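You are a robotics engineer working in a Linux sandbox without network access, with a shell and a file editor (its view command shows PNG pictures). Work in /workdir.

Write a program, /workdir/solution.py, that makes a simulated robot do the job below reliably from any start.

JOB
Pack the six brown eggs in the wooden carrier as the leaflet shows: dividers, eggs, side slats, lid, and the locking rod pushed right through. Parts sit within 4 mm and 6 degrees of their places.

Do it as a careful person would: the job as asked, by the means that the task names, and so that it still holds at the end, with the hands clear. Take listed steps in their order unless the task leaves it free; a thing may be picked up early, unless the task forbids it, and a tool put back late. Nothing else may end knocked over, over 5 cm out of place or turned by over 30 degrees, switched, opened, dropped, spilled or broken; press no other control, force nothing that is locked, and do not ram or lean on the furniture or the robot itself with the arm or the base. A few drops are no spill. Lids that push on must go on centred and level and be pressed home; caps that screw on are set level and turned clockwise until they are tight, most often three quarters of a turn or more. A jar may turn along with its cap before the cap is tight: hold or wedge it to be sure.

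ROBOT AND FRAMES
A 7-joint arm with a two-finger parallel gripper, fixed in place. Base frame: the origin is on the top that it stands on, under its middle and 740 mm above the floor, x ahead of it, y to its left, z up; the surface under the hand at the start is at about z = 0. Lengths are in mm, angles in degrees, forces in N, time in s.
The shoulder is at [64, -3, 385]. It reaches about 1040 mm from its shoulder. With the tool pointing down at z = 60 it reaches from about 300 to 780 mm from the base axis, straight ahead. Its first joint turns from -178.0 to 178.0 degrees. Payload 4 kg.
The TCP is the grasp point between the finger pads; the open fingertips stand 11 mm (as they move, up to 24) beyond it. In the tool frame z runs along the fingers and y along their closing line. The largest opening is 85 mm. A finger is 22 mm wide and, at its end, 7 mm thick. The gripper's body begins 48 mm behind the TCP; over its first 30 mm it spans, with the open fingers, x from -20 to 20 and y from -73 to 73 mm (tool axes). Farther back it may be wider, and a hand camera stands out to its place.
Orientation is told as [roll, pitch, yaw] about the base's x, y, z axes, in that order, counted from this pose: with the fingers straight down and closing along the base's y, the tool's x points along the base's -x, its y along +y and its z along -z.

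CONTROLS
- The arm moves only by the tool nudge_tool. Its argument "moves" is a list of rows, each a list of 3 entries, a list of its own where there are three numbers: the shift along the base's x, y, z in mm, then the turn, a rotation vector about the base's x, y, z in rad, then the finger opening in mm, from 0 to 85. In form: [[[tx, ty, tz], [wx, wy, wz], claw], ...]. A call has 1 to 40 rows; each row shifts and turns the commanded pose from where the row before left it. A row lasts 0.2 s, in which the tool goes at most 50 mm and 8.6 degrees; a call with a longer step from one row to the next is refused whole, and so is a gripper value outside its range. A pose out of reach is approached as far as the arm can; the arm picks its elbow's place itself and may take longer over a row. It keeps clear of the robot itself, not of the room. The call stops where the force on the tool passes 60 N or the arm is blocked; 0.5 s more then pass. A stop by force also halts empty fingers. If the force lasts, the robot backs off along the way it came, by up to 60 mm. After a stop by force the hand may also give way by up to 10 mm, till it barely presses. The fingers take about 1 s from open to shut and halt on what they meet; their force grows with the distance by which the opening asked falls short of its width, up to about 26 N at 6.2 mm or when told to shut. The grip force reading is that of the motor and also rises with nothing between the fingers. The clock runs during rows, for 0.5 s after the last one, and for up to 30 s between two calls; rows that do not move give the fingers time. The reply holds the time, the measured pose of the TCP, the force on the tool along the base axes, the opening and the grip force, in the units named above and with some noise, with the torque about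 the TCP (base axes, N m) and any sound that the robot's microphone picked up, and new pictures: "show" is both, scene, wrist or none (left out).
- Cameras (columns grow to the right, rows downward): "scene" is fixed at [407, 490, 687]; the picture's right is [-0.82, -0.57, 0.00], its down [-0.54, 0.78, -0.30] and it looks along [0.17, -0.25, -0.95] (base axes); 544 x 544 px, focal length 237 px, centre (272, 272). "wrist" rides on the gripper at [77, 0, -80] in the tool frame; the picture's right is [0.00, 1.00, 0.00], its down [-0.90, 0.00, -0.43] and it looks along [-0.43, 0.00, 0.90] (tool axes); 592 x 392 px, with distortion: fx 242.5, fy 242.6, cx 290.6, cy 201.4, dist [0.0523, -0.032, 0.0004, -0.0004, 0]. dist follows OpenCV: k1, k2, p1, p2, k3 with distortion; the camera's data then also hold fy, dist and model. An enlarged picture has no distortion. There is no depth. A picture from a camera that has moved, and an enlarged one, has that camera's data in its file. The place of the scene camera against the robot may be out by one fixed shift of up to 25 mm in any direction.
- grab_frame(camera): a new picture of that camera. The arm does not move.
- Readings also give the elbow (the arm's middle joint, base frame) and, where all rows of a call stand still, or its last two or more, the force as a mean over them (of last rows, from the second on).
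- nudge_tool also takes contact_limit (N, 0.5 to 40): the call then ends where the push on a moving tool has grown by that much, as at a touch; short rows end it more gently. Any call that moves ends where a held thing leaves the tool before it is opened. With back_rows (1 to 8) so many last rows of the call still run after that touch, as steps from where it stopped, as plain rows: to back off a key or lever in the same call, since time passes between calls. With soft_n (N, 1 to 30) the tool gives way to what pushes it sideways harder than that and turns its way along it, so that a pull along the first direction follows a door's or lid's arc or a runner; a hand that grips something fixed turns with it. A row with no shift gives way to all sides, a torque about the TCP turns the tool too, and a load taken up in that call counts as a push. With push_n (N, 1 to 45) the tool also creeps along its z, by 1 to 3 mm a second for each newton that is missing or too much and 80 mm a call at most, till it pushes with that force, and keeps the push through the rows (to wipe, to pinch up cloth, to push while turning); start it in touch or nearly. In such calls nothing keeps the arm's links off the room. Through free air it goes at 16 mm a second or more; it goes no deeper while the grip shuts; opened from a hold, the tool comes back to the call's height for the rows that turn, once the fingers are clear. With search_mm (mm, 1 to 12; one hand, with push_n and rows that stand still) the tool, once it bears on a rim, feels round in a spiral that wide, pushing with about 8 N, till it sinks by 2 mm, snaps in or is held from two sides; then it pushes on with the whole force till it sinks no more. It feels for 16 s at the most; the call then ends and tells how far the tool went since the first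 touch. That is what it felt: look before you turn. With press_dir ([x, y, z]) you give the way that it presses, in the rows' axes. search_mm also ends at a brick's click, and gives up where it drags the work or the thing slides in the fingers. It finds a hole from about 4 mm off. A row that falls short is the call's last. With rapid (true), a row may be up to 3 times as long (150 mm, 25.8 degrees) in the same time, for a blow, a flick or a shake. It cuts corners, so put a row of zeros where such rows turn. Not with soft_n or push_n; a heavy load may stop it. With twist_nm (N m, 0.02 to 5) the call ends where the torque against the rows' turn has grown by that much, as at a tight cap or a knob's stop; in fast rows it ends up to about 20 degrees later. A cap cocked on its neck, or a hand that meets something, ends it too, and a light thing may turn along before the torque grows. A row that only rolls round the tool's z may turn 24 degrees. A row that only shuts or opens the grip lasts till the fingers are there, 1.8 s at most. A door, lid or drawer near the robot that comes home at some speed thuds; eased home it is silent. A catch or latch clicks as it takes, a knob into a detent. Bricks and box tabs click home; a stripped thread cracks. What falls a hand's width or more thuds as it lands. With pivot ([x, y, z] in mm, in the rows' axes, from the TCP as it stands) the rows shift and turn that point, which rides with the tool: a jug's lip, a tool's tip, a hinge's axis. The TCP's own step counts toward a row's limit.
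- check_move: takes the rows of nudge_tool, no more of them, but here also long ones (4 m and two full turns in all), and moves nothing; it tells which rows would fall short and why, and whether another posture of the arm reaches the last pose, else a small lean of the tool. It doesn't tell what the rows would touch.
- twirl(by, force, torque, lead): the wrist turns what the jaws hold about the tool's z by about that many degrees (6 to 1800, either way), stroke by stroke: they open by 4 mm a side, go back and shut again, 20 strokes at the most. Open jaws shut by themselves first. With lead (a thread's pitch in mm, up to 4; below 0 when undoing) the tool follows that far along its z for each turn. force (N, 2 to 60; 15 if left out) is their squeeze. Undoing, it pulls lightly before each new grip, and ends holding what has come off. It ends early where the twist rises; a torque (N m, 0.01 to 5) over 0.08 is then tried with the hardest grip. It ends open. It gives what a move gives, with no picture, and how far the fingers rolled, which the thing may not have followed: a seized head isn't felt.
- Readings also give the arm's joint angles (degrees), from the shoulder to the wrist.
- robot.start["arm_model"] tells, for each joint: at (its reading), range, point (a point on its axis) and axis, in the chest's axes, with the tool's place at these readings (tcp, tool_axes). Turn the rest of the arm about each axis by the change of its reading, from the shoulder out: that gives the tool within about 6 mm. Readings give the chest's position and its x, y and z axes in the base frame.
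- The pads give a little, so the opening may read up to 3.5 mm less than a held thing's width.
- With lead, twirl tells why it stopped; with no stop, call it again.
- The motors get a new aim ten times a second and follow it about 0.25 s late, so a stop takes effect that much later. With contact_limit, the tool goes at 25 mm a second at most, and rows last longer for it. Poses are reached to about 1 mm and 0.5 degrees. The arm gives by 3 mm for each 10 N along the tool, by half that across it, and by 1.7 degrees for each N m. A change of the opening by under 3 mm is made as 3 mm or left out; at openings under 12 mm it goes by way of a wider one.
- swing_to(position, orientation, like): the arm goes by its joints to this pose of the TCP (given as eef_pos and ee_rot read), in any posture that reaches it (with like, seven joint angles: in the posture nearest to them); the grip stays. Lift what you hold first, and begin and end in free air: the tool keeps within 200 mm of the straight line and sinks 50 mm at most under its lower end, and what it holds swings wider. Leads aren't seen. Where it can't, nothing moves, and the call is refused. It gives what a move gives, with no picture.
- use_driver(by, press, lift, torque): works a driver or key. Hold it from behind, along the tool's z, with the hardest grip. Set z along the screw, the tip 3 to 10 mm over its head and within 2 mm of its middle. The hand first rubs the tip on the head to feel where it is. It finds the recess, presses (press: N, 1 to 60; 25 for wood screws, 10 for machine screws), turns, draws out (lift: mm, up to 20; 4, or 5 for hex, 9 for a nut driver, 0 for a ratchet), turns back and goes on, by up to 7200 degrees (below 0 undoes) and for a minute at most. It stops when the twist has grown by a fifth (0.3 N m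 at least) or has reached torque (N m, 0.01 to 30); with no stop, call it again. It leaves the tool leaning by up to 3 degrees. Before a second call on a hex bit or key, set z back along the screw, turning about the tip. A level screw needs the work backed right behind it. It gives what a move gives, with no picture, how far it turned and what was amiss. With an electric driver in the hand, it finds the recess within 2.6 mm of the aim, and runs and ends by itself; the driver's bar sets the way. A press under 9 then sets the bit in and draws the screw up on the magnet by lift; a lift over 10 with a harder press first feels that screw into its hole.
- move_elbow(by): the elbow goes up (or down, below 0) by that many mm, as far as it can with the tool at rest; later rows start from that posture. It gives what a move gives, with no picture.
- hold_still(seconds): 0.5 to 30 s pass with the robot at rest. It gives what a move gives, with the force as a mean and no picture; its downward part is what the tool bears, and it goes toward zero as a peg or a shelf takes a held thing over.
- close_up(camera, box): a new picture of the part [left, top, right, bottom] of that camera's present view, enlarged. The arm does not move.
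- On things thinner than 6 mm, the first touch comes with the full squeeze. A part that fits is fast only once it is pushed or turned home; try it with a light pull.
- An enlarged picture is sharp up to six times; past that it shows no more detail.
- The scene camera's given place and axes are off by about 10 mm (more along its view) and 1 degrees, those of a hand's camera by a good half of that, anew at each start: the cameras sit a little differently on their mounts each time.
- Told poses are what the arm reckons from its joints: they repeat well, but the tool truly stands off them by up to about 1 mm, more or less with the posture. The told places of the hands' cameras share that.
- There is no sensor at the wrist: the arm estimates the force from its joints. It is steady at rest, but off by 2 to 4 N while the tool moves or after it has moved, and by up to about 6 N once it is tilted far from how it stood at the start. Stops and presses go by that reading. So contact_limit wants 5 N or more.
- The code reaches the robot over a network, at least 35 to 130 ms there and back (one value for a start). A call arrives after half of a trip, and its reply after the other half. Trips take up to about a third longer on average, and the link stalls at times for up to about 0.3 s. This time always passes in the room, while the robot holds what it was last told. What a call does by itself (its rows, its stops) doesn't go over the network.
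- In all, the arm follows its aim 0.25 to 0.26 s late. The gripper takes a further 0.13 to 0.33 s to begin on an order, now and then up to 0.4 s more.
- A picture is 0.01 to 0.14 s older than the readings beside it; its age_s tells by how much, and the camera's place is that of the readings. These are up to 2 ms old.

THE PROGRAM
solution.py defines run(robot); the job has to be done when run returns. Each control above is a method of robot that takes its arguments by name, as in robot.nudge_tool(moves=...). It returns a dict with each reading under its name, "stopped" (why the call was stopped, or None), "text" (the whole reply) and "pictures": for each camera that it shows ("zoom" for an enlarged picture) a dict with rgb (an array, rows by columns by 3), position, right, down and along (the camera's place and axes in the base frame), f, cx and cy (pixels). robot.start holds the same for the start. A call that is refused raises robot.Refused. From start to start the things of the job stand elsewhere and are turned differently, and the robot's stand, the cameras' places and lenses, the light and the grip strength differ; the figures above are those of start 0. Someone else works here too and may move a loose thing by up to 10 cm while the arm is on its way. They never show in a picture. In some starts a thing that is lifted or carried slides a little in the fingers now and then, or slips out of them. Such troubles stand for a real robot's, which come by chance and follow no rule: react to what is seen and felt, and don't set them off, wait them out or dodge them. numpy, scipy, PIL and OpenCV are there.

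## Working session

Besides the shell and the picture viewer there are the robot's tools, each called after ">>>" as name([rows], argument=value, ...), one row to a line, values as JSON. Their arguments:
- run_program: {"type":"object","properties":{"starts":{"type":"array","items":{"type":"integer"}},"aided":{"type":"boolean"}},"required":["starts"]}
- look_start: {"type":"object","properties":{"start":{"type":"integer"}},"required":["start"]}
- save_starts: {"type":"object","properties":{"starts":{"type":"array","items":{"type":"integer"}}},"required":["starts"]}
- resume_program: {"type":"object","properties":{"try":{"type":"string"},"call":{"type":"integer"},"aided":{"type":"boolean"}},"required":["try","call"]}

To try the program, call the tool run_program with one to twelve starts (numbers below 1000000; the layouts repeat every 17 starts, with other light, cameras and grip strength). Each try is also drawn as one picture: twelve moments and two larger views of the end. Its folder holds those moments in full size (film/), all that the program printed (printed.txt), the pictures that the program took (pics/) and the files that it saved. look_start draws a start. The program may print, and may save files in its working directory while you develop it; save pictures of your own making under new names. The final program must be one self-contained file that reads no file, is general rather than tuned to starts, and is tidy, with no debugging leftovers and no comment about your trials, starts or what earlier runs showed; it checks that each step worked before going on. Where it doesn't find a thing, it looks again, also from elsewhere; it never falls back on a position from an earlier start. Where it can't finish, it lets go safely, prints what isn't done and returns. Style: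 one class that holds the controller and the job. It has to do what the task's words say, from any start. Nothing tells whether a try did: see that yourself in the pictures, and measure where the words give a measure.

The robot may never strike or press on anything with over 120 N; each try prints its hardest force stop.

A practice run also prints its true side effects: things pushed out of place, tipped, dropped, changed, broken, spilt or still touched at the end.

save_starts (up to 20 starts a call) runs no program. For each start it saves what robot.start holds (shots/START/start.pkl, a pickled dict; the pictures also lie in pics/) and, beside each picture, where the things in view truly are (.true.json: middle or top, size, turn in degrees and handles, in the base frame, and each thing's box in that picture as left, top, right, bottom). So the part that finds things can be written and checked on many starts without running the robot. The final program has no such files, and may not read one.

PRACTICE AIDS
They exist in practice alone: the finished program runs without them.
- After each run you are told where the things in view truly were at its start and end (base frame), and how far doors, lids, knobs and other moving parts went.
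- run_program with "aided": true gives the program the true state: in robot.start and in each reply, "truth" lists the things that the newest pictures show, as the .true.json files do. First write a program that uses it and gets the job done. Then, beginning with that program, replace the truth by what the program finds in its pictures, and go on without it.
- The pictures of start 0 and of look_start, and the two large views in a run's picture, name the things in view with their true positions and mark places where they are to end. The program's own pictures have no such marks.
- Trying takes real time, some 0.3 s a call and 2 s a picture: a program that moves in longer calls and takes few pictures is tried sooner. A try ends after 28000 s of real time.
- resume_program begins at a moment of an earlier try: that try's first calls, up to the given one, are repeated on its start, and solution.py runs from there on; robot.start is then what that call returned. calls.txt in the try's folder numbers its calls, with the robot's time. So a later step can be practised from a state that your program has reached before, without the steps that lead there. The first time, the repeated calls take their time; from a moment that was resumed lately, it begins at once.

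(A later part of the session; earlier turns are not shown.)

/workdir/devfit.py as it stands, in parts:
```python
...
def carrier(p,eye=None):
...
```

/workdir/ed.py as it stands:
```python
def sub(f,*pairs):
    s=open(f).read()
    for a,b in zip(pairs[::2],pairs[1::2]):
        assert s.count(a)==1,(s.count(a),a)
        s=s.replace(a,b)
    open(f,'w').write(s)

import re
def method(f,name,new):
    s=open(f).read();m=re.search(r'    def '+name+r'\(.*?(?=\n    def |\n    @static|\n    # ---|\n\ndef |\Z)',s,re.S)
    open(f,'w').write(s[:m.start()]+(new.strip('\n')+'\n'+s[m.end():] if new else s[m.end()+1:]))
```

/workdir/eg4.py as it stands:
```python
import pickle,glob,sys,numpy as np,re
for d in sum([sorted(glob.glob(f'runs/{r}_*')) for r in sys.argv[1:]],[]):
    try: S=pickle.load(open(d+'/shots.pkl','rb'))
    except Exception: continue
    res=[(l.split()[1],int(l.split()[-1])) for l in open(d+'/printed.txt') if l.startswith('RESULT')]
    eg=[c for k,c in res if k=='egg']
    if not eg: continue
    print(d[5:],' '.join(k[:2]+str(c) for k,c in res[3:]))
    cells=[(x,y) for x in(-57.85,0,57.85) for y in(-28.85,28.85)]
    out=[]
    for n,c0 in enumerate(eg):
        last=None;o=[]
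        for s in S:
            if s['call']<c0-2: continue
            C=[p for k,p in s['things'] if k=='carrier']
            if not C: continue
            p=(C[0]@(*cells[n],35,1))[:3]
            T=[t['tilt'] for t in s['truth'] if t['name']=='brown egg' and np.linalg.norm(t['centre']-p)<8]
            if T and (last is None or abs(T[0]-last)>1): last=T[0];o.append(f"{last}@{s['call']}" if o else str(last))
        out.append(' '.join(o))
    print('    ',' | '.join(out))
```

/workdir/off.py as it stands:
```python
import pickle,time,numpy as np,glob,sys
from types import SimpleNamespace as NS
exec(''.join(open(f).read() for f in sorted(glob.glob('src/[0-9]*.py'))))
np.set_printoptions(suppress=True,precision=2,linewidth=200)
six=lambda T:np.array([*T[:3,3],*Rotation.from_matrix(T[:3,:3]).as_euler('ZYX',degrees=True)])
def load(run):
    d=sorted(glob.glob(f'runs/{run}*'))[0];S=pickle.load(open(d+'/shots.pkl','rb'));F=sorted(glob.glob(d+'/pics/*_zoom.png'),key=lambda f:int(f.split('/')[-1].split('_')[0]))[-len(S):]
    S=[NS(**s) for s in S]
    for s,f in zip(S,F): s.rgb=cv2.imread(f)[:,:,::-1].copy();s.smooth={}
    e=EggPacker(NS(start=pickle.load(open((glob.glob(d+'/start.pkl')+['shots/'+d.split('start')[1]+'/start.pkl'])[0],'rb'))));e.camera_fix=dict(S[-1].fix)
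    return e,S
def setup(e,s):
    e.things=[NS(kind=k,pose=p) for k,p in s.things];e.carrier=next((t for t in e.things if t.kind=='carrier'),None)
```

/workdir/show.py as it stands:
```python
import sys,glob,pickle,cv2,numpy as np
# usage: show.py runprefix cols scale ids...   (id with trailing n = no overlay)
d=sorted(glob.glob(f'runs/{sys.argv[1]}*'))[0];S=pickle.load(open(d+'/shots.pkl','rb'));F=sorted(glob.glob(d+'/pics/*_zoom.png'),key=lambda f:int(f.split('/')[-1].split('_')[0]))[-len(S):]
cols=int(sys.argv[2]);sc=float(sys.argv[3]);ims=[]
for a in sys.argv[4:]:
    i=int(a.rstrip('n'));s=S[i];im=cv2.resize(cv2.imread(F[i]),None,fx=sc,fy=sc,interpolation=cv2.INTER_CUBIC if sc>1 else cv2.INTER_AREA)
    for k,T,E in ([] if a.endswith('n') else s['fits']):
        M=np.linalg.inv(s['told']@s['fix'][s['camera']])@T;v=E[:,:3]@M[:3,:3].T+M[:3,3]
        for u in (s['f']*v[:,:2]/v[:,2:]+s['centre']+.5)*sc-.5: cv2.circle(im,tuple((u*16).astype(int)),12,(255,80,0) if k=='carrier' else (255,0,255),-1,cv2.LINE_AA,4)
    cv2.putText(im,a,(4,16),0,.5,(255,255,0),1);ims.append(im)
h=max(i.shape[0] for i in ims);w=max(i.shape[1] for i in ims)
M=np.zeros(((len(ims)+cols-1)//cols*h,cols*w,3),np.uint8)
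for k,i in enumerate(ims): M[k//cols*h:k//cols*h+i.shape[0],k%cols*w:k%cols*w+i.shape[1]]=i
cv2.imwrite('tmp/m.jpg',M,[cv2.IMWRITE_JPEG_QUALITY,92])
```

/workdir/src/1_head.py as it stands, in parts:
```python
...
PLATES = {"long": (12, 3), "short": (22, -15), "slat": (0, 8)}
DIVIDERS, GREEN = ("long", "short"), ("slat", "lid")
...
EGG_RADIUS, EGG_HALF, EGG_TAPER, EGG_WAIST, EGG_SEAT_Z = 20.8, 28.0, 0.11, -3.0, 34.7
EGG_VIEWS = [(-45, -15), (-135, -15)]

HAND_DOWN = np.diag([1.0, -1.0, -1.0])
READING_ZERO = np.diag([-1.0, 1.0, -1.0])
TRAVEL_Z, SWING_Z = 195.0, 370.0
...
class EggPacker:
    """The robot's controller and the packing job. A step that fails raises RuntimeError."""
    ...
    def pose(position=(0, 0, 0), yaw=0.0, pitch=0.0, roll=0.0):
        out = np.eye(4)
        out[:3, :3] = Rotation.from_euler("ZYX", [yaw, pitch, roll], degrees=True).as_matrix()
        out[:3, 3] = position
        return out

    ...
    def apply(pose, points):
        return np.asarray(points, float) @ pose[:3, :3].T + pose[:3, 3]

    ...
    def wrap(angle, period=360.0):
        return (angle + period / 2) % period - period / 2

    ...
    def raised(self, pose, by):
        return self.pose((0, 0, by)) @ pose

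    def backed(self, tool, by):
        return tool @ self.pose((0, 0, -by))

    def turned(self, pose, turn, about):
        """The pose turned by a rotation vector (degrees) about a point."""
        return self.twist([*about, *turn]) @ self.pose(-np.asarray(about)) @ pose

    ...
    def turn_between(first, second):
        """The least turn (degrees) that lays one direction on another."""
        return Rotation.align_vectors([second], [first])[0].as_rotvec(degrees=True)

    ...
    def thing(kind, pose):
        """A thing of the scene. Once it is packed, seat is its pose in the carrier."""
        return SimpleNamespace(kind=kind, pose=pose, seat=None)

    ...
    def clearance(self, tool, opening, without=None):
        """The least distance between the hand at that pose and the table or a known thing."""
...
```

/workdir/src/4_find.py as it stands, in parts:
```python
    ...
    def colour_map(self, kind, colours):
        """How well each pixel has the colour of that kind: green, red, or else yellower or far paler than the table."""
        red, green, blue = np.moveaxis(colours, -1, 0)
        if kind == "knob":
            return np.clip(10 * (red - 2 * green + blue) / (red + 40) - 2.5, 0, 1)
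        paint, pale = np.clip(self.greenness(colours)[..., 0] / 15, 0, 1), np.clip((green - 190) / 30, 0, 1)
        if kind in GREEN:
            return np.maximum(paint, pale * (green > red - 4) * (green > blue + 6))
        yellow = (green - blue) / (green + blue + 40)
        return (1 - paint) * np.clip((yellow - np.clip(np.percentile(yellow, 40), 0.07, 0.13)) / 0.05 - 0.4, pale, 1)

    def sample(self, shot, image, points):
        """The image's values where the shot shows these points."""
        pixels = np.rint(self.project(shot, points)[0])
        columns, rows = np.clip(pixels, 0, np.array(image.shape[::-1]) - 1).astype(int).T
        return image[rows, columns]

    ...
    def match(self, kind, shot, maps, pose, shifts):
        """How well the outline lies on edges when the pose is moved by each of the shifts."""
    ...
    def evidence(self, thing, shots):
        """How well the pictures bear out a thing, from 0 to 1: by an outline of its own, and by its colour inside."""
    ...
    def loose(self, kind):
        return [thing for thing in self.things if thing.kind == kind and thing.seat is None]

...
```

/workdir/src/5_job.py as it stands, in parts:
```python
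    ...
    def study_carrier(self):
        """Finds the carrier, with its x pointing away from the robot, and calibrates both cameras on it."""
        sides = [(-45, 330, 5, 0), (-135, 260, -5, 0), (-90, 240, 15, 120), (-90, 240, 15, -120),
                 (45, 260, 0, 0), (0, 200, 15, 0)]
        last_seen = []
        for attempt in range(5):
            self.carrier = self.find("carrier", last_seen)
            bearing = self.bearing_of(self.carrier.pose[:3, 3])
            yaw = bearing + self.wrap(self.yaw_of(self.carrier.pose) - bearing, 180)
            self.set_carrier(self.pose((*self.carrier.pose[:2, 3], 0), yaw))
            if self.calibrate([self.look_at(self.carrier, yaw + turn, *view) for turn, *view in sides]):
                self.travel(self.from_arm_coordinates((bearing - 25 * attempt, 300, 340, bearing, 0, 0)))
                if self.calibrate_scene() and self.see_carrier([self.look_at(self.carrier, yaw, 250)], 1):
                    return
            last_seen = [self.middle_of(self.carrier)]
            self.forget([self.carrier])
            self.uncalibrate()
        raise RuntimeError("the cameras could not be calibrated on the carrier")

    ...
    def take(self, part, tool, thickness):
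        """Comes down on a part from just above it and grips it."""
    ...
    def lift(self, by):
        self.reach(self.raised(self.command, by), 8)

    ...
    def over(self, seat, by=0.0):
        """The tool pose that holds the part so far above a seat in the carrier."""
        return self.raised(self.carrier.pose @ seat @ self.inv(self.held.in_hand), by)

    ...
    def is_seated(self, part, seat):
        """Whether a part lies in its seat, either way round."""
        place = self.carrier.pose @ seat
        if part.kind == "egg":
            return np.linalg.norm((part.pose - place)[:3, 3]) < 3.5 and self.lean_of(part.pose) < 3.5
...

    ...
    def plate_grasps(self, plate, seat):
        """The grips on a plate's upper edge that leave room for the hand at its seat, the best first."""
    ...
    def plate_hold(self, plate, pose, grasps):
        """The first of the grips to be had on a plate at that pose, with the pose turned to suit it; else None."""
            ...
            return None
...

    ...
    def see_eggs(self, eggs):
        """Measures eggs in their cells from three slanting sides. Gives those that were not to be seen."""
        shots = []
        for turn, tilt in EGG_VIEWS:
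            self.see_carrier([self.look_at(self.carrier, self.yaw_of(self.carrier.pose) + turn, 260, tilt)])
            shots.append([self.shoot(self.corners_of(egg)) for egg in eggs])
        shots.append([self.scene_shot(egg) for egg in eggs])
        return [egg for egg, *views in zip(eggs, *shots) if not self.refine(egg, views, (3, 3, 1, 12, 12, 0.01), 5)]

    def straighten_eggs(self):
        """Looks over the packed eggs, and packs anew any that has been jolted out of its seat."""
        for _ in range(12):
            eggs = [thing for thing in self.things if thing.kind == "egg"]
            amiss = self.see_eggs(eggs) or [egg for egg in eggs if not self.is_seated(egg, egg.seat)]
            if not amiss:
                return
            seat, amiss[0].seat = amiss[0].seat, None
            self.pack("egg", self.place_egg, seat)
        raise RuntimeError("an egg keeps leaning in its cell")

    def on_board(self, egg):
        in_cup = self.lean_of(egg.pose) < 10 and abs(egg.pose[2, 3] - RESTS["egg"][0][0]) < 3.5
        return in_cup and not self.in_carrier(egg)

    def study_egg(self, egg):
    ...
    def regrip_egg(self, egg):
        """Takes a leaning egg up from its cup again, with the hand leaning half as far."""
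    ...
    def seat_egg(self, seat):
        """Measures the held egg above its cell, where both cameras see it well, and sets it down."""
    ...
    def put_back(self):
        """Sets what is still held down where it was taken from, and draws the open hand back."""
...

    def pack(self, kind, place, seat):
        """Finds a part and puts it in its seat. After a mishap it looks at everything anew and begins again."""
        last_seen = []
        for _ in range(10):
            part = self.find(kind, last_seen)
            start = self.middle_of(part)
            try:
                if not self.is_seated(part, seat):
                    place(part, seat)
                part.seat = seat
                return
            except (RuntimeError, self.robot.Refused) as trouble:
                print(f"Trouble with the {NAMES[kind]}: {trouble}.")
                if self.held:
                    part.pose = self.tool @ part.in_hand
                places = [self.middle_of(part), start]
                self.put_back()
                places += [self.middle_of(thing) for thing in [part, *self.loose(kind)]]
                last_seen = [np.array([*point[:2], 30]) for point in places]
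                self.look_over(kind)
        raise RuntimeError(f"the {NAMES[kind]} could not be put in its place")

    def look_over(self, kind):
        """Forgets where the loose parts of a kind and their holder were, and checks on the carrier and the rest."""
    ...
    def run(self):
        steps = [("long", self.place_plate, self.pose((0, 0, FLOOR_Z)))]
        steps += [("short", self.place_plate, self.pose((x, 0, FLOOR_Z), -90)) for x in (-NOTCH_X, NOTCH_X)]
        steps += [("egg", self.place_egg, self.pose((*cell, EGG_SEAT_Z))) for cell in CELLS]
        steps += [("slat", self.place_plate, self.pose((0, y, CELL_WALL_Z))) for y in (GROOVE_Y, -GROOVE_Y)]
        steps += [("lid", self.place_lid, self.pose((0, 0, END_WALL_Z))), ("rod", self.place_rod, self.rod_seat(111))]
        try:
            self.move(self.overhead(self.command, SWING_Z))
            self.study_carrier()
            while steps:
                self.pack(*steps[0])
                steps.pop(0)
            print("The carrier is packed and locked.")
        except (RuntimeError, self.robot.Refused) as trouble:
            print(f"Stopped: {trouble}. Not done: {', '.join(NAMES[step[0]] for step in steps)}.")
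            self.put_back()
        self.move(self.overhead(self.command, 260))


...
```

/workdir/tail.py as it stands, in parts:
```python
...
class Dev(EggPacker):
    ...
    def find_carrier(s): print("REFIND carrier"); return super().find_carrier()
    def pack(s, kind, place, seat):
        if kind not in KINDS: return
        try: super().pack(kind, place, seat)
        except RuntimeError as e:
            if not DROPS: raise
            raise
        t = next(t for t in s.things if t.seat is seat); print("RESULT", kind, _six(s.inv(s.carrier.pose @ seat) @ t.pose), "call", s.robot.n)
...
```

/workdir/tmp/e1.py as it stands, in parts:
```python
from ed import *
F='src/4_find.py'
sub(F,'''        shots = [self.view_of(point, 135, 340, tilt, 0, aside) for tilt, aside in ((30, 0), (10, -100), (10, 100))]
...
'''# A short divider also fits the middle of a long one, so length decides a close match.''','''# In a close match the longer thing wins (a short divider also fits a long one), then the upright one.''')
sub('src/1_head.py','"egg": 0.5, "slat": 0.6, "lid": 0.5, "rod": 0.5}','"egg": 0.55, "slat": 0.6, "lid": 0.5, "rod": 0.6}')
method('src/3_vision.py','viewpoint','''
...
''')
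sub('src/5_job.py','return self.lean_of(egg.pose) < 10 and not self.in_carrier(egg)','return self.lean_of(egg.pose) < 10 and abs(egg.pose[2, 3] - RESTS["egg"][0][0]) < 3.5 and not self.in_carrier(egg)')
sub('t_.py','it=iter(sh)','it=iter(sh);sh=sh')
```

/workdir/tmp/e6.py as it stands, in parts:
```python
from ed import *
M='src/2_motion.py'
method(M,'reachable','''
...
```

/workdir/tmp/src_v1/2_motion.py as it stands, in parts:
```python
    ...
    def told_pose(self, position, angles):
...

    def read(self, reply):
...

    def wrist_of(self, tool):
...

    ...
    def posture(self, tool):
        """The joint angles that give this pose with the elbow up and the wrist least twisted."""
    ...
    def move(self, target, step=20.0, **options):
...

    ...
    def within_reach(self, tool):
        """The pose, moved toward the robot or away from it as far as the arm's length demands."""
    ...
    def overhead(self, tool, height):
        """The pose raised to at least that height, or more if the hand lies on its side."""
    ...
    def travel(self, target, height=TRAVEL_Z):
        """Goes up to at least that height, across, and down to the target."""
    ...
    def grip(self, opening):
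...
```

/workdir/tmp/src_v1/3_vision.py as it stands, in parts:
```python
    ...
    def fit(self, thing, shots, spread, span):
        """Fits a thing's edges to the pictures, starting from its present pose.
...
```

```bash
cd /workdir && python3 show.py 025_start17 2 1 36n 37n 38n 37
```

```text
(no output)
```

View /workdir/tmp/m.jpg

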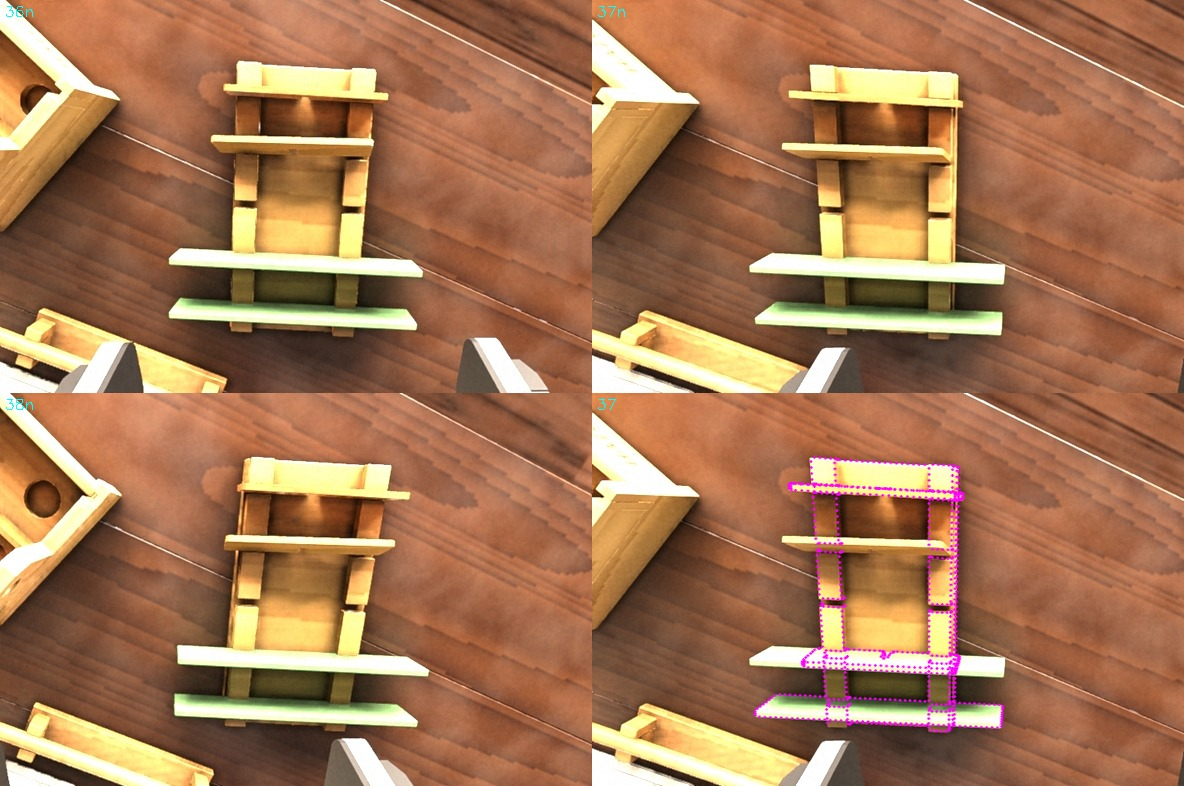

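```bash
cd /workdir; cat > tmp/c1.py <<'EOF'
import sys;sys.path.insert(0,'.')
from off import *
for d in sorted(glob.glob('runs/02[0-5]_*'))+sorted(glob.glob('runs/019_*')):
    run=d[5:]; S=pickle.load(open(d+'/shots.pkl','rb'));F=sorted(glob.glob(d+'/pics/*_zoom.png'),key=lambda f:int(f.split('/')[-1].split('_')[0]))[-len(S):]
    e=globals().get('e') or EggPacker(NS(start=pickle.load(open(d+'/start.pkl','rb'))))
    P={}
    for s,f in list(zip(S,F))[:30]:
        if not any(k[0]=='rack' for k in s['fits']): continue
        sh=NS(**s); sh.rgb=cv2.GaussianBlur(cv2.imread(f)[:,:,::-1].astype(np.float32),(0,0),.9); e.camera_fix=dict(sh.fix)
        for k,T,_ in sh.fits:
            if k in PLATES:
                b=e.apply(T,e.shapes[k].body); P.setdefault(k=='slat',[]).append(np.array([e.sample(sh,sh.rgb[...,c],b) for c in range(3)]).T)
    o=[]
    for k in (False,True):
        if k in P:
            x=np.vstack(P[k]); x=x[x[:,1]>215]
            if len(x)>200: o.append(f"{'slat' if k else 'wood'} n{len(x)} r-b {np.percentile(x[:,0]-x[:,2],(5,50,95)).round()} g-r {np.percentile(x[:,1]-x[:,0],(5,50,95)).round()}")
    if o: print(run,*o)
EOF
python3 tmp/c1.py
```

```text
020_start45 slat n1332 r-b [10. 13. 18.] g-r [33. 45. 53.]
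020_start47 slat n632 r-b [37. 40. 45.] g-r [ 9. 35. 41.]
020_start48 slat n526 r-b [3. 4. 6.] g-r [50. 53. 56.]
021_start50 slat n276 r-b [31. 33. 37.] g-r [25. 28. 32.]
021_start53 slat n360 r-b [21. 23. 26.] g-r [22. 31. 39.]
021_start54 slat n414 r-b [33. 36. 40.] g-r [32. 36. 42.]
023_start102 slat n322 r-b [18. 19. 21.] g-r [33. 37. 41.]
023_start104 slat n357 r-b [36. 39. 42.] g-r [25. 28. 32.]
023_start105 slat n335 r-b [15. 18. 22.] g-r [28. 39. 50.]
024_start14 slat n469 r-b [12. 14. 16.] g-r [34. 40. 45.]
025_start102 slat n306 r-b [18. 19. 21.] g-r [34. 37. 41.]
025_start17 wood n1643 r-b [ 61.  99. 118.] g-r [-15.  -1.   0.] slat n996 r-b [ 3. 25. 45.] g-r [-0.  1. 40.]
025_start42 slat n470 r-b [16. 19. 22.] g-r [30. 36. 42.]
019_start17 wood n1677 r-b [ 59.  97. 117.] g-r [-14.  -1.   0.]
019_start20 slat n256 r-b [33. 35. 38.] g-r [27. 31. 36.]
019_start6 slat n1134 r-b [20. 23. 27.] g-r [28. 35. 42.]
```

```bash
cd /workdir && python3 - <<'EOF'
from ed import *
sub('src/4_find.py','''        if kind in GREEN:
            return np.maximum(paint, pale * (green > red - 4) * (green > blue + 6))
''','''        # Strong light bleaches green paint to white, but wood to yellow.
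        if kind in GREEN + DIVIDERS:
            paint = np.maximum(paint, pale * (green > red - 4) * (red < blue + 52))
        if kind in GREEN:
            return paint
''')
sub('src/1_head.py','EGG_VIEWS = [(-45, -15), (-135, -15)]\n\n','\n')
sub('src/5_job.py','in EGG_VIEWS:','in ((-15, -5), (-160, -5), (-90, -15)):','''                self.pack(*steps[0])
''','''                self.pack(*steps[0])
                if [step[0] for step in steps[:2]] == ["egg", "slat"]:
                    self.straighten_eggs()
''')
sub('src/5_job.py','((-15, -5), (-160, -5), (-90, -15))','((-15, -5), (-90, -15), (-160, -5))')
EOF
cat > tmp/c2.py <<'EOF'
import sys;sys.path.insert(0,'.')
from off import *
for arg in sys.argv[1:]:
    run,ids=arg.split(':'); e,S=load(run); C=pickle.load(open(f'runs/{run}/cands.pkl','rb'))
    for i in map(int,ids.split(',')):
        seen=[]
        for c in C:
            if c['shots'][0]==i and c['kind'] in PLATES and not any(np.allclose(c['pose'],p) for p in seen):
                seen.append(c['pose']); e.things=[e.thing(*t) for t in c['things']];e.carrier=next(t for t in e.things if t.kind=='carrier')
                t=e.thing(c['kind'],c['pose']); sh=[S[k] for k in c['shots']]
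                for span in (13,3): t.pose=e.fit(t,sh,(10,1,.3,10,.05,1),span)[0]
                v=e.evidence(t,sh)
                if v>.3 or c['d']<3.5 or c['v']>.4: print(i,c['kind'],round(c['d'],1),six(t.pose).round(),round(c['v'],2),round(v,2))
EOF
python3 tmp/c2.py 025_start17:36,52; grep -m2 "cand.*long" runs/025_start17/printed.txt | cut -c1-400
```

```text
36 long 277.3 [333. -93.  10.  66.  -0.  -4.] 0.77 0.01
36 short 1.0 [ 440. -148.   10.   66.   -0.   -2.] 0.61 0.65
36 short 7.6 [ 405. -126.   10.   67.   -0.    9.] 0.57 0.66
36 short 43.3 [ 364. -116.   10.   66.   -0.   12.] 0.35 0.3
36 short 84.6 [330. -99.  10.  66.  -0.  -4.] 0.61 0.01
36 slat 1.1 [330. -99.  10.  66.  -0.  -0.] 0.45 0.93
36 slat 0.7 [293. -83.  10.  66.  -0.   0.] 0.97 1.0
52 long 287.0 [ 329. -105.   10.   66.   -0.   -5.] 0.76 0.0
52 short 1.4 [ 441. -149.   10.   66.   -0.   -2.] 0.58 0.6
52 short 2.5 [ 406. -126.   10.   66.   -0.    7.] 0.66 0.66
52 short 83.6 [ 331. -100.   10.   66.   -0.   -4.] 0.62 0.0
52 slat 0.9 [331. -99.  10.  66.  -0.  -0.] 0.33 0.96
52 slat 0.9 [294. -83.  10.  66.  -0.   0.] 0.87 1.0
  cand [19, 20, 21] slat*:0.94[292,-82,9,66,0,0] slat*:0.83[329,-99,9,66,0,0] long*:0.82[365,-115,9,66,0,1] short*:0.73[402,-131,9,66,0,1] short:0.64[365,-114,9,66,0,1] short*:0.63[439,-147,9,66,0,0] long:0.46[332,-93,9,66,0,-3] short:0.42[329,-100,9,66,0,-3] slat:0.32[362,-121,9,66,0,2]
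  cand [36, 37, 38] slat*:0.97[292,-82,9,66,0,0] long:0.77[332,-93,9,66,0,-4] short:0.61[330,-99,9,66,0,-4] short*:0.61[440,-147,9,66,0,-1] short:0.57[403,-131,9,67,0,6] slat*:0.45[329,-99,9,66,0,0] short:0.35[364,-116,9,66,0,9] long:0.28[438,-150,9,66,0,-1] long:0.28[402,-133,9,67,0,6]
```

```bash
cd /workdir && python3 - <<'EOF'
import glob,re,numpy as np
for d in sorted(glob.glob('runs/02[0-5]_*'))+sorted(glob.glob('runs/01[89]_*')):
    Q=[];ref=[];prev=None
    for l in open(d+'/printed.txt'):
        m=re.match(r' #(\d+) .* g([\d.]+) q(\[[^\]]*\])',l)
        if m: prev=[int(m[1]),float(m[2]),*eval(m[3])];Q.append(prev)
        if l.startswith('REFUSED'): ref.append((prev[0],prev[1]>10,prev[6:]))
    Q=np.array(Q); big=Q[np.abs(Q[:,6])>122]
    if len(big) or ref or np.abs(Q[:,8]).max()>155: print(d[5:],'q7',Q[:,8].min(),Q[:,8].max(),'bigq5',len(big),[(int(b[0]),int(b[1]>10),*b[6:].astype(int).tolist()) for b in big[::max(1,len(big)//2)][:3]],'REF',ref[:3])
EOF
```

```text
020_start47 q7 -167.0 148.0 bigq5 0 [] REF []
020_start48 q7 -166.0 154.0 bigq5 0 [] REF []
020_start49 q7 -153.0 150.0 bigq5 4 [(486, 0, -148, -51, 27), (490, 0, -146, -49, 32)] REF [(333, False, [32, 51, -146]), (335, False, [31, 51, -151]), (406, False, [32, 51, -145])]
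023_start105 q7 -126.0 157.0 bigq5 0 [] REF []
024_start14 q7 -168.0 155.0 bigq5 0 [] REF []
024_start9 q7 -149.0 150.0 bigq5 4 [(532, 0, 133, -44, -6), (542, 1, 131, -43, -7)] REF []
025_start17 q7 -175.0 162.0 bigq5 38 [(170, 0, 140, -37, -27), (301, 0, 140, -37, -27)] REF [(180, True, [138, -37, -27]), (184, True, [125, -24, -62]), (186, True, [122, -18, -96])]
025_start42 q7 -171.0 153.0 bigq5 7 [(524, 1, 128, 53, -167), (528, 1, 144, 89, -168), (531, 0, 134, 91, -164)] REF [(522, True, [110, 28, -148]), (524, True, [128, 53, -167])]
018_start40 q7 -168.0 149.0 bigq5 5 [(772, 1, 129, 76, -168), (774, 0, 132, 79, -167), (776, 0, 123, 82, -159)] REF [(769, True, [117, 38, -149])]
018_start42 q7 -168.0 175.0 bigq5 8 [(1500, 1, 125, 26, -144), (1506, 1, 148, 76, -168)] REF [(1496, True, [87, 6, -111]), (1498, True, [116, 18, -136]), (1500, True, [125, 26, -144])]
018_start43 q7 -168.0 144.0 bigq5 13 [(812, 1, 132, 55, -164), (954, 1, 127, 41, -156), (961, 0, 130, 80, -158)] REF [(808, True, [97, 18, -125]), (810, True, [122, 34, -150]), (952, True, [113, 19, -136])]
019_start6 q7 -145.0 175.0 bigq5 0 [] REF []
```

```bash
cd /workdir && python3 - <<'EOF'
import glob,re,numpy as np
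for d in sorted(glob.glob('runs/02[0-5]_*'))+sorted(glob.glob('runs/01[89]_*')):
    prev=None;n=0
    for l in open(d+'/printed.txt'):
        m=re.match(r' #(\d+) .* p(\[[^\]]*\]).* g([\d.]+) q(\[[^\]]*\])',l)
        if m:
            cur=[int(m[1]),float(m[3]),eval(m[2]),eval(m[4])]
            if prev and abs(cur[3][4]-prev[3][4])>100 and cur[1]>10 and n<2: n+=1; print(d[5:],'FLIP ok',prev[0],prev[2][2],prev[3],cur[2][2],cur[3])
            prev=cur
        if l.startswith('REFUSED') and n<2 and prev[1]>10: n+=1; print(d[5:],'REF',prev[0],prev[2][2],prev[3],[round(float(x)) for x in re.findall(r'-?\d+\.\d*',l.split('like')[1])])
EOF
```

```text
025_start17 REF 180 195.3 [-44, 23, 5, 133, 138, -37, -27] [-45, 24, 0, 132, -43, 34, 144]
025_start17 REF 184 195.4 [-31, 26, 2, 126, 125, -24, -62] [-21, 29, 0, 120, -39, 13, 65]
025_start42 REF 522 194.7 [22, 45, 0, 105, 110, 28, -148] [31, 53, 0, 110, -52, -51, 10]
025_start42 REF 524 195.0 [28, 53, -4, 109, 128, 53, -167] [38, 61, 0, 112, -49, -70, 3]
018_start40 REF 769 195.0 [34, 50, 0, 102, 117, 38, -149] [41, 56, 0, 111, -58, -61, 12]
018_start42 REF 1496 194.8 [27, 49, 0, 87, 87, 6, -111] [29, 50, 0, 90, -57, -12, 30]
018_start42 REF 1498 194.9 [21, 51, -11, 90, 116, 18, -136] [30, 51, 0, 93, -46, -18, 19]
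018_start43 FLIP ok 639 194.8 [23, 46, 0, 90, 37, 7, -35] 194.9 [24, 47, 1, 92, -77, -3, 78]
018_start43 REF 808 195.0 [20, 49, -1, 91, 97, 18, -125] [25, 52, 0, 97, -57, -31, 25]
```

```bash
cd /workdir && python3 - <<'EOF'
from ed import *
f='src/2_motion.py'
method(f,'swing','''
    def swing_like(self, target, joints):
        position = target[:3, 3].round(1)
        angles = Rotation.from_matrix(target[:3, :3] @ READING_ZERO).as_euler("xyz", degrees=True).round(1)
        self.read(self.robot.swing_to(position=position.tolist(), orientation=angles.tolist(), like=joints.tolist()))
        self.command = self.tool.copy() if self.stopped else self.told_pose(position, angles)
        return not self.stopped

    def turn_wrist_over(self, twist):
        """Twists the forearm to that angle with the hand in line with it, which hardly moves a held thing."""
        rise = SWING_Z - 120 + self.hand_length - (self.shoulder + self.wrist_of(self.command))[2]
        high = self.within_reach(self.raised(self.command, rise))
        arm = self.posture(high)[:4]
        forearm = self.pose(yaw=arm[0], pitch=arm[1] + arm[3])[:3, 2]
        straight = self.turned(high, self.turn_between(high[:3, 2], forearm), self.shoulder + self.wrist_of(high))
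        return self.move(high) and all(
            self.swing_like(straight, np.array([*arm, angle, 0, self.wrap(self.joints[4] + self.joints[6] - angle)]))
            for angle in (self.joints[4], twist))

    def swing(self, target):
        """Goes to a pose in free air by the joints, which keeps the elbow up and clear of the room."""
        joints = self.posture(target)
        with suppress(self.robot.Refused):
            return self.swing_like(target, joints)
        with suppress(self.robot.Refused):
            if abs(joints[4] - self.joints[4]) > 90:
                return self.turn_wrist_over(joints[4]) and self.swing_like(target, joints)
        return self.move(target)
''')
sub(f,'rise = SWING_Z - 120 +','rise = TRAVEL_Z + 50 +')
EOF
cat > var.py <<'EOF'
KINDS = ("long", "short", "egg", "slat")
ORACLE = False
SEED = 3
LOW = False
DROPS = {"egg": 0.3}
_pack = Dev.pack
def _p(s, kind, place, seat):
    if kind == "short" and s.carrier.pose[0, 3] > 540 and seat[0, 3] < 0:
        p = max(s.loose("slat"), key=lambda t: t.pose[0, 3]); p.kind = "short"; p0 = p.pose; p.pose = p.pose @ s.pose(roll=-4)
        p.pose, g = s.plate_hold(p, p.pose, s.plate_grasps(p, seat)); s.grip(24); s.travel(s.backed(p.pose @ g, 40)); s.take(p, p.pose @ g, 4.5); s.lift(40)
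        print("FLIPTEST"); s.travel(s.overhead(s.over(seat), TRAVEL_Z)); s.put_back(); p.kind = "slat"; p.pose = p0; print("FLIPEND")
    _pack(s, kind, place, seat)
Dev.pack = _p
_st = Dev.straighten_eggs
def _s(s):
    eggs = [t for t in s.things if t.kind == "egg"]
    for egg in (eggs[1], eggs[4]):
        s.regrip_egg(egg); s.seat_egg(egg.seat @ s.pose(pitch=8, roll=3))
    print("REVIEW"); _st(s)
Dev.straighten_eggs = _s
EOF
sed -n '/def regrip_egg/,/def over_cup/p' src/5_job.py
```

```text
    def regrip_egg(self, egg):
        """Takes a leaning egg up from its cup again, with the hand leaning half as far."""
        heading = self.yaw_of(self.carrier.pose)
        self.upright_egg(egg, heading)
        egg.pose[2, 3] = EGG_SEAT_Z
        roll, pitch, _ = np.clip(self.turn_of(self.pose(yaw=-heading) @ egg.pose) / 2, -7, 7)
        grasps = [self.egg_grasp(egg, heading, -pitch * share, roll * share) for share in (1, 0.5, 0)]
        self.claw = 49
        self.take(egg, next((tool for tool in grasps if self.clearance(tool, 49, egg) > 0.5), grasps[-1]), 37.5)
        self.lift(20)

    def over_cup(self, seat):
```

```bash
cd /workdir && python3 - <<'EOF'
from ed import *
f='src/5_job.py'
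sub(f,'''        self.claw = 49
        self.take(egg, next((tool for tool in grasps if self.clearance(tool, 49, egg) > 0.5), grasps[-1]), 37.5)
''','''        tool = next((each for each in grasps if self.clearance(each, 49, egg) > 0.5), grasps[-1])
        self.grip(49)
        self.travel(self.raised(tool, 40))
        self.take(egg, tool, 37.5)
''','''    def pack(self, kind, place, seat):''','''    def pack(self, kind, place, seat, last_seen=()):''',
'''        last_seen = []
        for _ in range(10):''','''        for _ in range(10):''')
method(f,'straighten_eggs','''
    def straighten_eggs(self):
        """Looks over the packed eggs, and packs anew any that has been jolted out of its seat."""
        for _ in range(12):
            eggs = [thing for thing in self.things if thing.kind == "egg"]
            unseen = self.see_eggs(eggs)
            amiss = unseen or [egg for egg in eggs if not self.is_seated(egg, egg.seat)]
            if not amiss:
                return
            seat, amiss[0].seat = amiss[0].seat, None
            if unseen:
                self.look_over("egg")
            self.pack("egg", self.place_egg, seat, [(self.carrier.pose @ seat)[:3, 3]])
        raise RuntimeError("an egg keeps leaning in its cell")
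''')
sub('tail.py','def pack(s, kind, place, seat):','def pack(s, kind, place, seat, *a):','super().pack(kind, place, seat)','super().pack(kind, place, seat, *a)')
sub('var.py','def _p(s, kind, place, seat):','def _p(s, kind, place, seat, *a):','    _pack(s, kind, place, seat)','    _pack(s, kind, place, seat, *a)')
EOF
sed -i 's/\[5:16\]/[5:]/' ev.py; grep -n "5:" ev.py | head -3; ./mk.sh tail.py var.py
```

```text
19:    print(f[5:].strip('/'),' '.join(out)[2:int(sys.argv[2]) if len(sys.argv)>2 else 1500])
```

>>> run_program(starts=[17,43,20,10], aided=true)

```text
start 17: the program ran to its end; ended at 1734 s after 977 calls; force stops 0; side effects: none; picture: runs/026_start17/film.png
truly, at the start (base frame, mm): egg carrier middle [544.0, 84.0, 64.0], turned 24.0 degrees; long divider middle [366.0, -116.0, 24.0], turned 66.0 degrees; short divider middle [439.0, -148.0, 24.0], turned 66.0 degrees; side slat middle [329.0, -99.0, 26.0], turned 66.0 degrees; short divider middle [403.0, -132.0, 24.0], turned 66.0 degrees; side slat middle [293.0, -83.0, 26.0], turned 66.0 degrees; brown egg middle [672.0, 210.0, 37.0], turned 47.0 degrees; brown egg middle [723.0, 265.0, 37.0], turned 47.0 degrees; brown egg middle [774.0, 320.0, 37.0], turned 47.0 degrees; brown egg middle [726.0, 159.0, 37.0], turned 47.0 degrees; brown egg middle [778.0, 214.0, 37.0], turned 47.0 degrees; brown egg middle [829.0, 269.0, 37.0], turned 47.0 degrees; carrier lid middle [623.0, 415.0, 15.0], turned 21.0 degrees; locking rod middle [292.0, 65.0, 28.0], turned -44.0 degrees; carrier leaflet middle [278.0, 243.0, 133.0], turned 45.0 degrees; rod rest middle [291.0, 64.0, 15.0], turned 46.0 degrees
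truly, at the end (base frame, mm): egg carrier middle [545.0, 84.0, 64.0], turned 24.0 degrees; long divider middle [545.0, 84.0, 26.0], turned 24.0 degrees; short divider middle [572.0, 96.0, 26.0], turned -66.0 degrees; side slat middle [329.0, -99.0, 26.0], turned 66.0 degrees; short divider middle [519.0, 72.0, 26.0], turned -66.0 degrees; side slat middle [293.0, -83.0, 26.0], turned 66.0 degrees; brown egg middle [585.0, 134.0, 35.0], turned -87.0 degrees; brown egg middle [479.0, 86.0, 35.0], turned 49.0 degrees; brown egg middle [532.0, 110.0, 35.0], turned 48.0 degrees; brown egg middle [504.0, 33.0, 35.0], turned 57.0 degrees; brown egg middle [556.0, 57.0, 35.0], turned 54.0 degrees; brown egg middle [609.0, 81.0, 35.0], turned -173.0 degrees; carrier lid middle [623.0, 415.0, 15.0], turned 21.0 degrees; locking rod middle [292.0, 65.0, 28.0], turned -44.0 degrees; carrier leaflet middle [278.0, 243.0, 133.0], turned 45.0 degrees; rod rest middle [291.0, 64.0, 15.0], turned 46.0 degrees

start 43: the program ran to its end; ended at 1484 s after 813 calls; force stops 0; side effects: none; picture: runs/026_start43/film.png
truly, at the start (base frame, mm): egg carrier middle [450.0, 64.0, 64.0], turned 34.0 degrees; long divider middle [363.0, -175.0, 24.0], turned 48.0 degrees; short divider middle [423.0, -228.0, 24.0], turned 48.0 degrees; side slat middle [334.0, -148.0, 26.0], turned 48.0 degrees; short divider middle [393.0, -201.0, 24.0], turned 48.0 degrees; side slat middle [304.0, -121.0, 26.0], turned 48.0 degrees; brown egg middle [658.0, 158.0, 37.0], turned 51.0 degrees; brown egg middle [705.0, 217.0, 37.0], turned 51.0 degrees; brown egg middle [752.0, 275.0, 37.0], turned 51.0 degrees; brown egg middle [716.0, 111.0, 37.0], turned 51.0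 degrees; brown egg middle [763.0, 170.0, 37.0], turned 51.0 degrees; brown egg middle [810.0, 228.0, 37.0], turned 51.0 degrees; carrier lid middle [655.0, 364.0, 15.0], turned 39.0 degrees; locking rod middle [226.0, -110.0, 28.0], turned -41.0 degrees; carrier leaflet middle [338.0, 353.0, 133.0], turned 38.0 degrees; egg board middle [734.0, 193.0, 7.0], turned 51.0 degrees
truly, at the end (base frame, mm):

start 20: the program ran to its end; ended at 1482 s after 860 calls; force stops 0; side effects: none; picture: runs/026_start20/film.png
truly, at the start (base frame, mm): egg carrier middle [507.0, 86.0, 64.0], turned 52.0 degrees; long divider middle [378.0, -115.0, 24.0], turned 32.0 degrees; short divider middle [421.0, -183.0, 24.0], turned 32.0 degrees; side slat middle [357.0, -81.0, 26.0], turned 32.0 degrees; short divider middle [400.0, -149.0, 24.0], turned 32.0 degrees; side slat middle [335.0, -48.0, 26.0], turned 32.0 degrees; brown egg middle [685.0, 176.0, 37.0], turned 48.0 degrees; brown egg middle [735.0, 232.0, 37.0], turned 48.0 degrees; brown egg middle [786.0, 287.0, 37.0], turned 48.0 degrees; brown egg middle [740.0, 126.0, 37.0], turned 48.0 degrees; brown egg middle [791.0, 181.0, 37.0], turned 48.0 degrees; brown egg middle [841.0, 236.0, 37.0], turned 48.0 degrees; carrier lid middle [656.0, 356.0, 15.0], turned 44.0 degrees; locking rod middle [232.0, 16.0, 28.0], turned -56.0 degrees; slotted board middle [378.0, -115.0, 9.0], turned 32.0 degrees
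truly, at the end (base frame, mm): egg carrier middle [497.0, 140.0, 64.0], turned 54.0 degrees; long divider middle [497.0, 139.0, 26.0], turned 54.0 degrees; short divider middle [515.0, 163.0, 26.0], turned -36.0 degrees; side slat middle [357.0, -81.0, 26.0], turned 32.0 degrees; short divider middle [480.0, 116.0, 26.0], turned -36.0 degrees; side slat middle [335.0, -48.0, 26.0], turned 32.0 degrees; brown egg middle [555.0, 169.0, 35.0], turned -123.0 degrees; brown egg middle [439.0, 109.0, 35.0], turned 83.0 degrees; brown egg middle [473.0, 156.0, 35.0], turned 80.0 degrees; brown egg middle [487.0, 75.0, 35.0], turned 92.0 degrees; brown egg middle [521.0, 122.0, 35.0], turned 88.0 degrees; brown egg middle [508.0, 203.0, 35.0], turned -118.0 degrees; carrier lid middle [656.0, 356.0, 15.0], turned 44.0 degrees; locking rod middle [232.0, 16.0, 28.0], turned -56.0 degrees; carrier leaflet middle [316.0, 354.0, 133.0], turned 45.0 degrees; rod rest middle [230.0, 16.0, 15.0], turned 34.0 degrees

start 10: the program ran to its end; ended at 1913 s after 1064 calls; force stops 0; side effects: none; picture: runs/026_start10/film.png
truly, at the start (base frame, mm): egg carrier middle [488.0, 32.0, 64.0], turned 47.0 degrees; long divider middle [332.0, -226.0, 24.0], turned 44.0 degrees; short divider middle [388.0, -283.0, 24.0], turned 44.0 degrees; side slat middle [304.0, -197.0, 26.0], turned 44.0 degrees; short divider middle [360.0, -254.0, 24.0], turned 44.0 degrees; side slat middle [276.0, -169.0, 26.0], turned 44.0 degrees; brown egg middle [692.0, 107.0, 37.0], turned 45.0 degrees; brown egg middle [745.0, 160.0, 37.0], turned 45.0 degrees; brown egg middle [798.0, 212.0, 37.0], turned 45.0 degrees; brown egg middle [745.0, 53.0, 37.0], turned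 45.0 degrees; brown egg middle [798.0, 106.0, 37.0], turned 45.0 degrees; brown egg middle [851.0, 159.0, 37.0], turned 45.0 degrees; carrier lid middle [685.0, 340.0, 15.0], turned 53.0 degrees; locking rod middle [227.0, -60.0, 28.0], turned -21.0 degrees; carrier leaflet middle [386.0, 352.0, 133.0], turned 50.0 degrees; egg board middle [771.0, 133.0, 7.0], turned 45.0 degrees
truly, at the end (base frame, mm):
```

```bash
cd /workdir && python3 ev.py 026 1500; grep -h -E "ERROR|Stopped" runs/026*/printed.txt | head -20; python3 eg4.py 026 | cut -c1-250 | tail -40; cat var.py
```

```text
026_start10/printed.txt +long101 +short136 +short174 +egg229 +egg305 DROP egg@319u0.96 [504,-114,19]y-110t101 +egg417 +egg460 DROP egg@474u0.47 [792,102,33]y136t124 STAND542 STAND576 STAND611 +egg684 STAND692 REFUSED swing_to {'position': [729.8, 164.3, 195.0], 'orient STAND741 REFUSED swing_to {'position': [729.6, 163.5, 195.0], 'orient STAND789 REFUSED swing_to {'position': [733.0, 54.6, 195.0], 'orienta REFUSED swing_to {'position': [733.0, 54.6, 195.0], 'orienta STAND839 DROP egg@885u0.82 [677,1,20]y-132t97 STAND925 REFUSED swing_to {'position': [729.6, 164.8, 195.0], 'orient REFUSED swing_to {'position': [731.4, 361.2, 383.2], 'orient STAND972 +egg1044 Stopped: it is not to be seen in the hand. Not done: egg, si
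026_start17/printed.txt +long102 FLIPTEST FLIPEND +short167 +short206 DROP egg@230u0.64 [735,366,20]y56t88 +egg333 +egg376 +egg418 +egg465 DROP egg@480u0.9 [606,313,19]y51t101 STAND528 STAND565 +egg645 STAND653 STAND689 DROP egg@737u0.89 [600,222,19]y-66t97 STAND777 STAND820 +egg957 Stopped: it is not to be seen in the hand. Not done: egg, si
026_start20/printed.txt CAL False [  3.78   1.35 -19.66   0.07  -0.53   0.16] [503.8 +long132 +short167 +short207 DROP egg@239u0.86 [655,125,20]y176t92 +egg336 +egg378 +egg428 +egg471 SLIP@487z135 [812,224,33]y156t101 STAND525 STAND565 +egg679 STAND687 STAND721 REFUSED swing_to {'position': [677.8, 210.0, 195.0], 'orient +egg839 Stopped: it is not to be seen in the hand. Not done: egg, si
026_start43/printed.txt +long104 +short138 +short175 +egg234 +egg276 +egg318 DROP egg@333u0.53 [687,53,19]y102t101 +egg457 +egg528 STAND536 REFUSED swing_to {'position': [688.6, 219.6, 195.0], 'orient REFUSED swing_to {'position': [688.6, 219.6, 195.0], 'orient T570:arm did not get to [689. 220.  7 REFUSED swing_to {'position': [725.8, 277.5, 195.0], 'orient REFUSED swing_to {'position': [725.8, 277.5, 195.0], 'orient REFUSED swing_to {'position': [720.7, 268.8, 195.0], 'orient REFUSED swing_to {'position': [720.7, 268.8, 195.0], 'orient REFUSED swing_to {'position': [710.0, 241.1, 195.0], 'orient REFUSED swing_to {'position': [710.0, 241.1, 195.0], 'orient REFUSED swing_to {'position': [692.7, 155.3, 195.0], 'orient REFUSED swing_to {'position': [692.7, 155.3, 195.0], 'orient REFUSED swing_to {'position': [688.6, 54.8, 195.0], 'orienta REFUSED swing_to {'position': [688.6, 54.8, 195.0], 'orienta STAND647 REFUSED swing_to {'position': [716.1, 255.0, 195.0], 'orient [709,215,35]y141t48 STAND698 REFUSED swing_to {'position': [704.7, 201.6, 195.0], 'orient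 REFUSED swing_to {'position': [704.7, 201.6, 195.0], 'orient REFUSED swing_to {'position': [702.0, 204.4, 195.0], 'orient +egg792 Stopped: it is not to be seen in the hand. Not done: egg, si
Stopped: it is not to be seen in the hand. Not done: egg, side slat, side slat, lid, locking rod.
Stopped: it is not to be seen in the hand. Not done: egg, side slat, side slat, lid, locking rod.
Stopped: it is not to be seen in the hand. Not done: egg, side slat, side slat, lid, locking rod.
Stopped: it is not to be seen in the hand. Not done: egg, side slat, side slat, lid, locking rod.
026_start10 eg229 eg305 eg417 eg460 eg684 eg1044
     1 | 2 | 1 | 1 | 2 | 3
026_start17 eg333 eg376 eg418 eg465 eg645 eg957
     2 | 2 | 1 | 2 | 3 | 2
026_start20 eg336 eg378 eg428 eg471 eg679 eg839
     3 | 2 | 2 | 2 | 1 | 2
026_start43 eg234 eg276 eg318 eg457 eg528 eg792
     3 | 1 | 0 | 1 | 2 | 2
KINDS = ("long", "short", "egg", "slat")
ORACLE = False
SEED = 3
LOW = False
DROPS = {"egg": 0.3}
_pack = Dev.pack
def _p(s, kind, place, seat, *a):
    if kind == "short" and s.carrier.pose[0, 3] > 540 and seat[0, 3] < 0:
        p = max(s.loose("slat"), key=lambda t: t.pose[0, 3]); p.kind = "short"; p0 = p.pose; p.pose = p.pose @ s.pose(roll=-4)
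        p.pose, g = s.plate_hold(p, p.pose, s.plate_grasps(p, seat)); s.grip(24); s.travel(s.backed(p.pose @ g, 40)); s.take(p, p.pose @ g, 4.5); s.lift(40)
        print("FLIPTEST"); s.travel(s.overhead(s.over(seat), TRAVEL_Z)); s.put_back(); p.kind = "slat"; p.pose = p0; print("FLIPEND")
    _pack(s, kind, place, seat, *a)
Dev.pack = _p
_st = Dev.straighten_eggs
def _s(s):
    eggs = [t for t in s.things if t.kind == "egg"]
    for egg in (eggs[1], eggs[4]):
        s.regrip_egg(egg); s.seat_egg(egg.seat @ s.pose(pitch=8, roll=3))
    print("REVIEW"); _st(s)
Dev.straighten_eggs = _s
```

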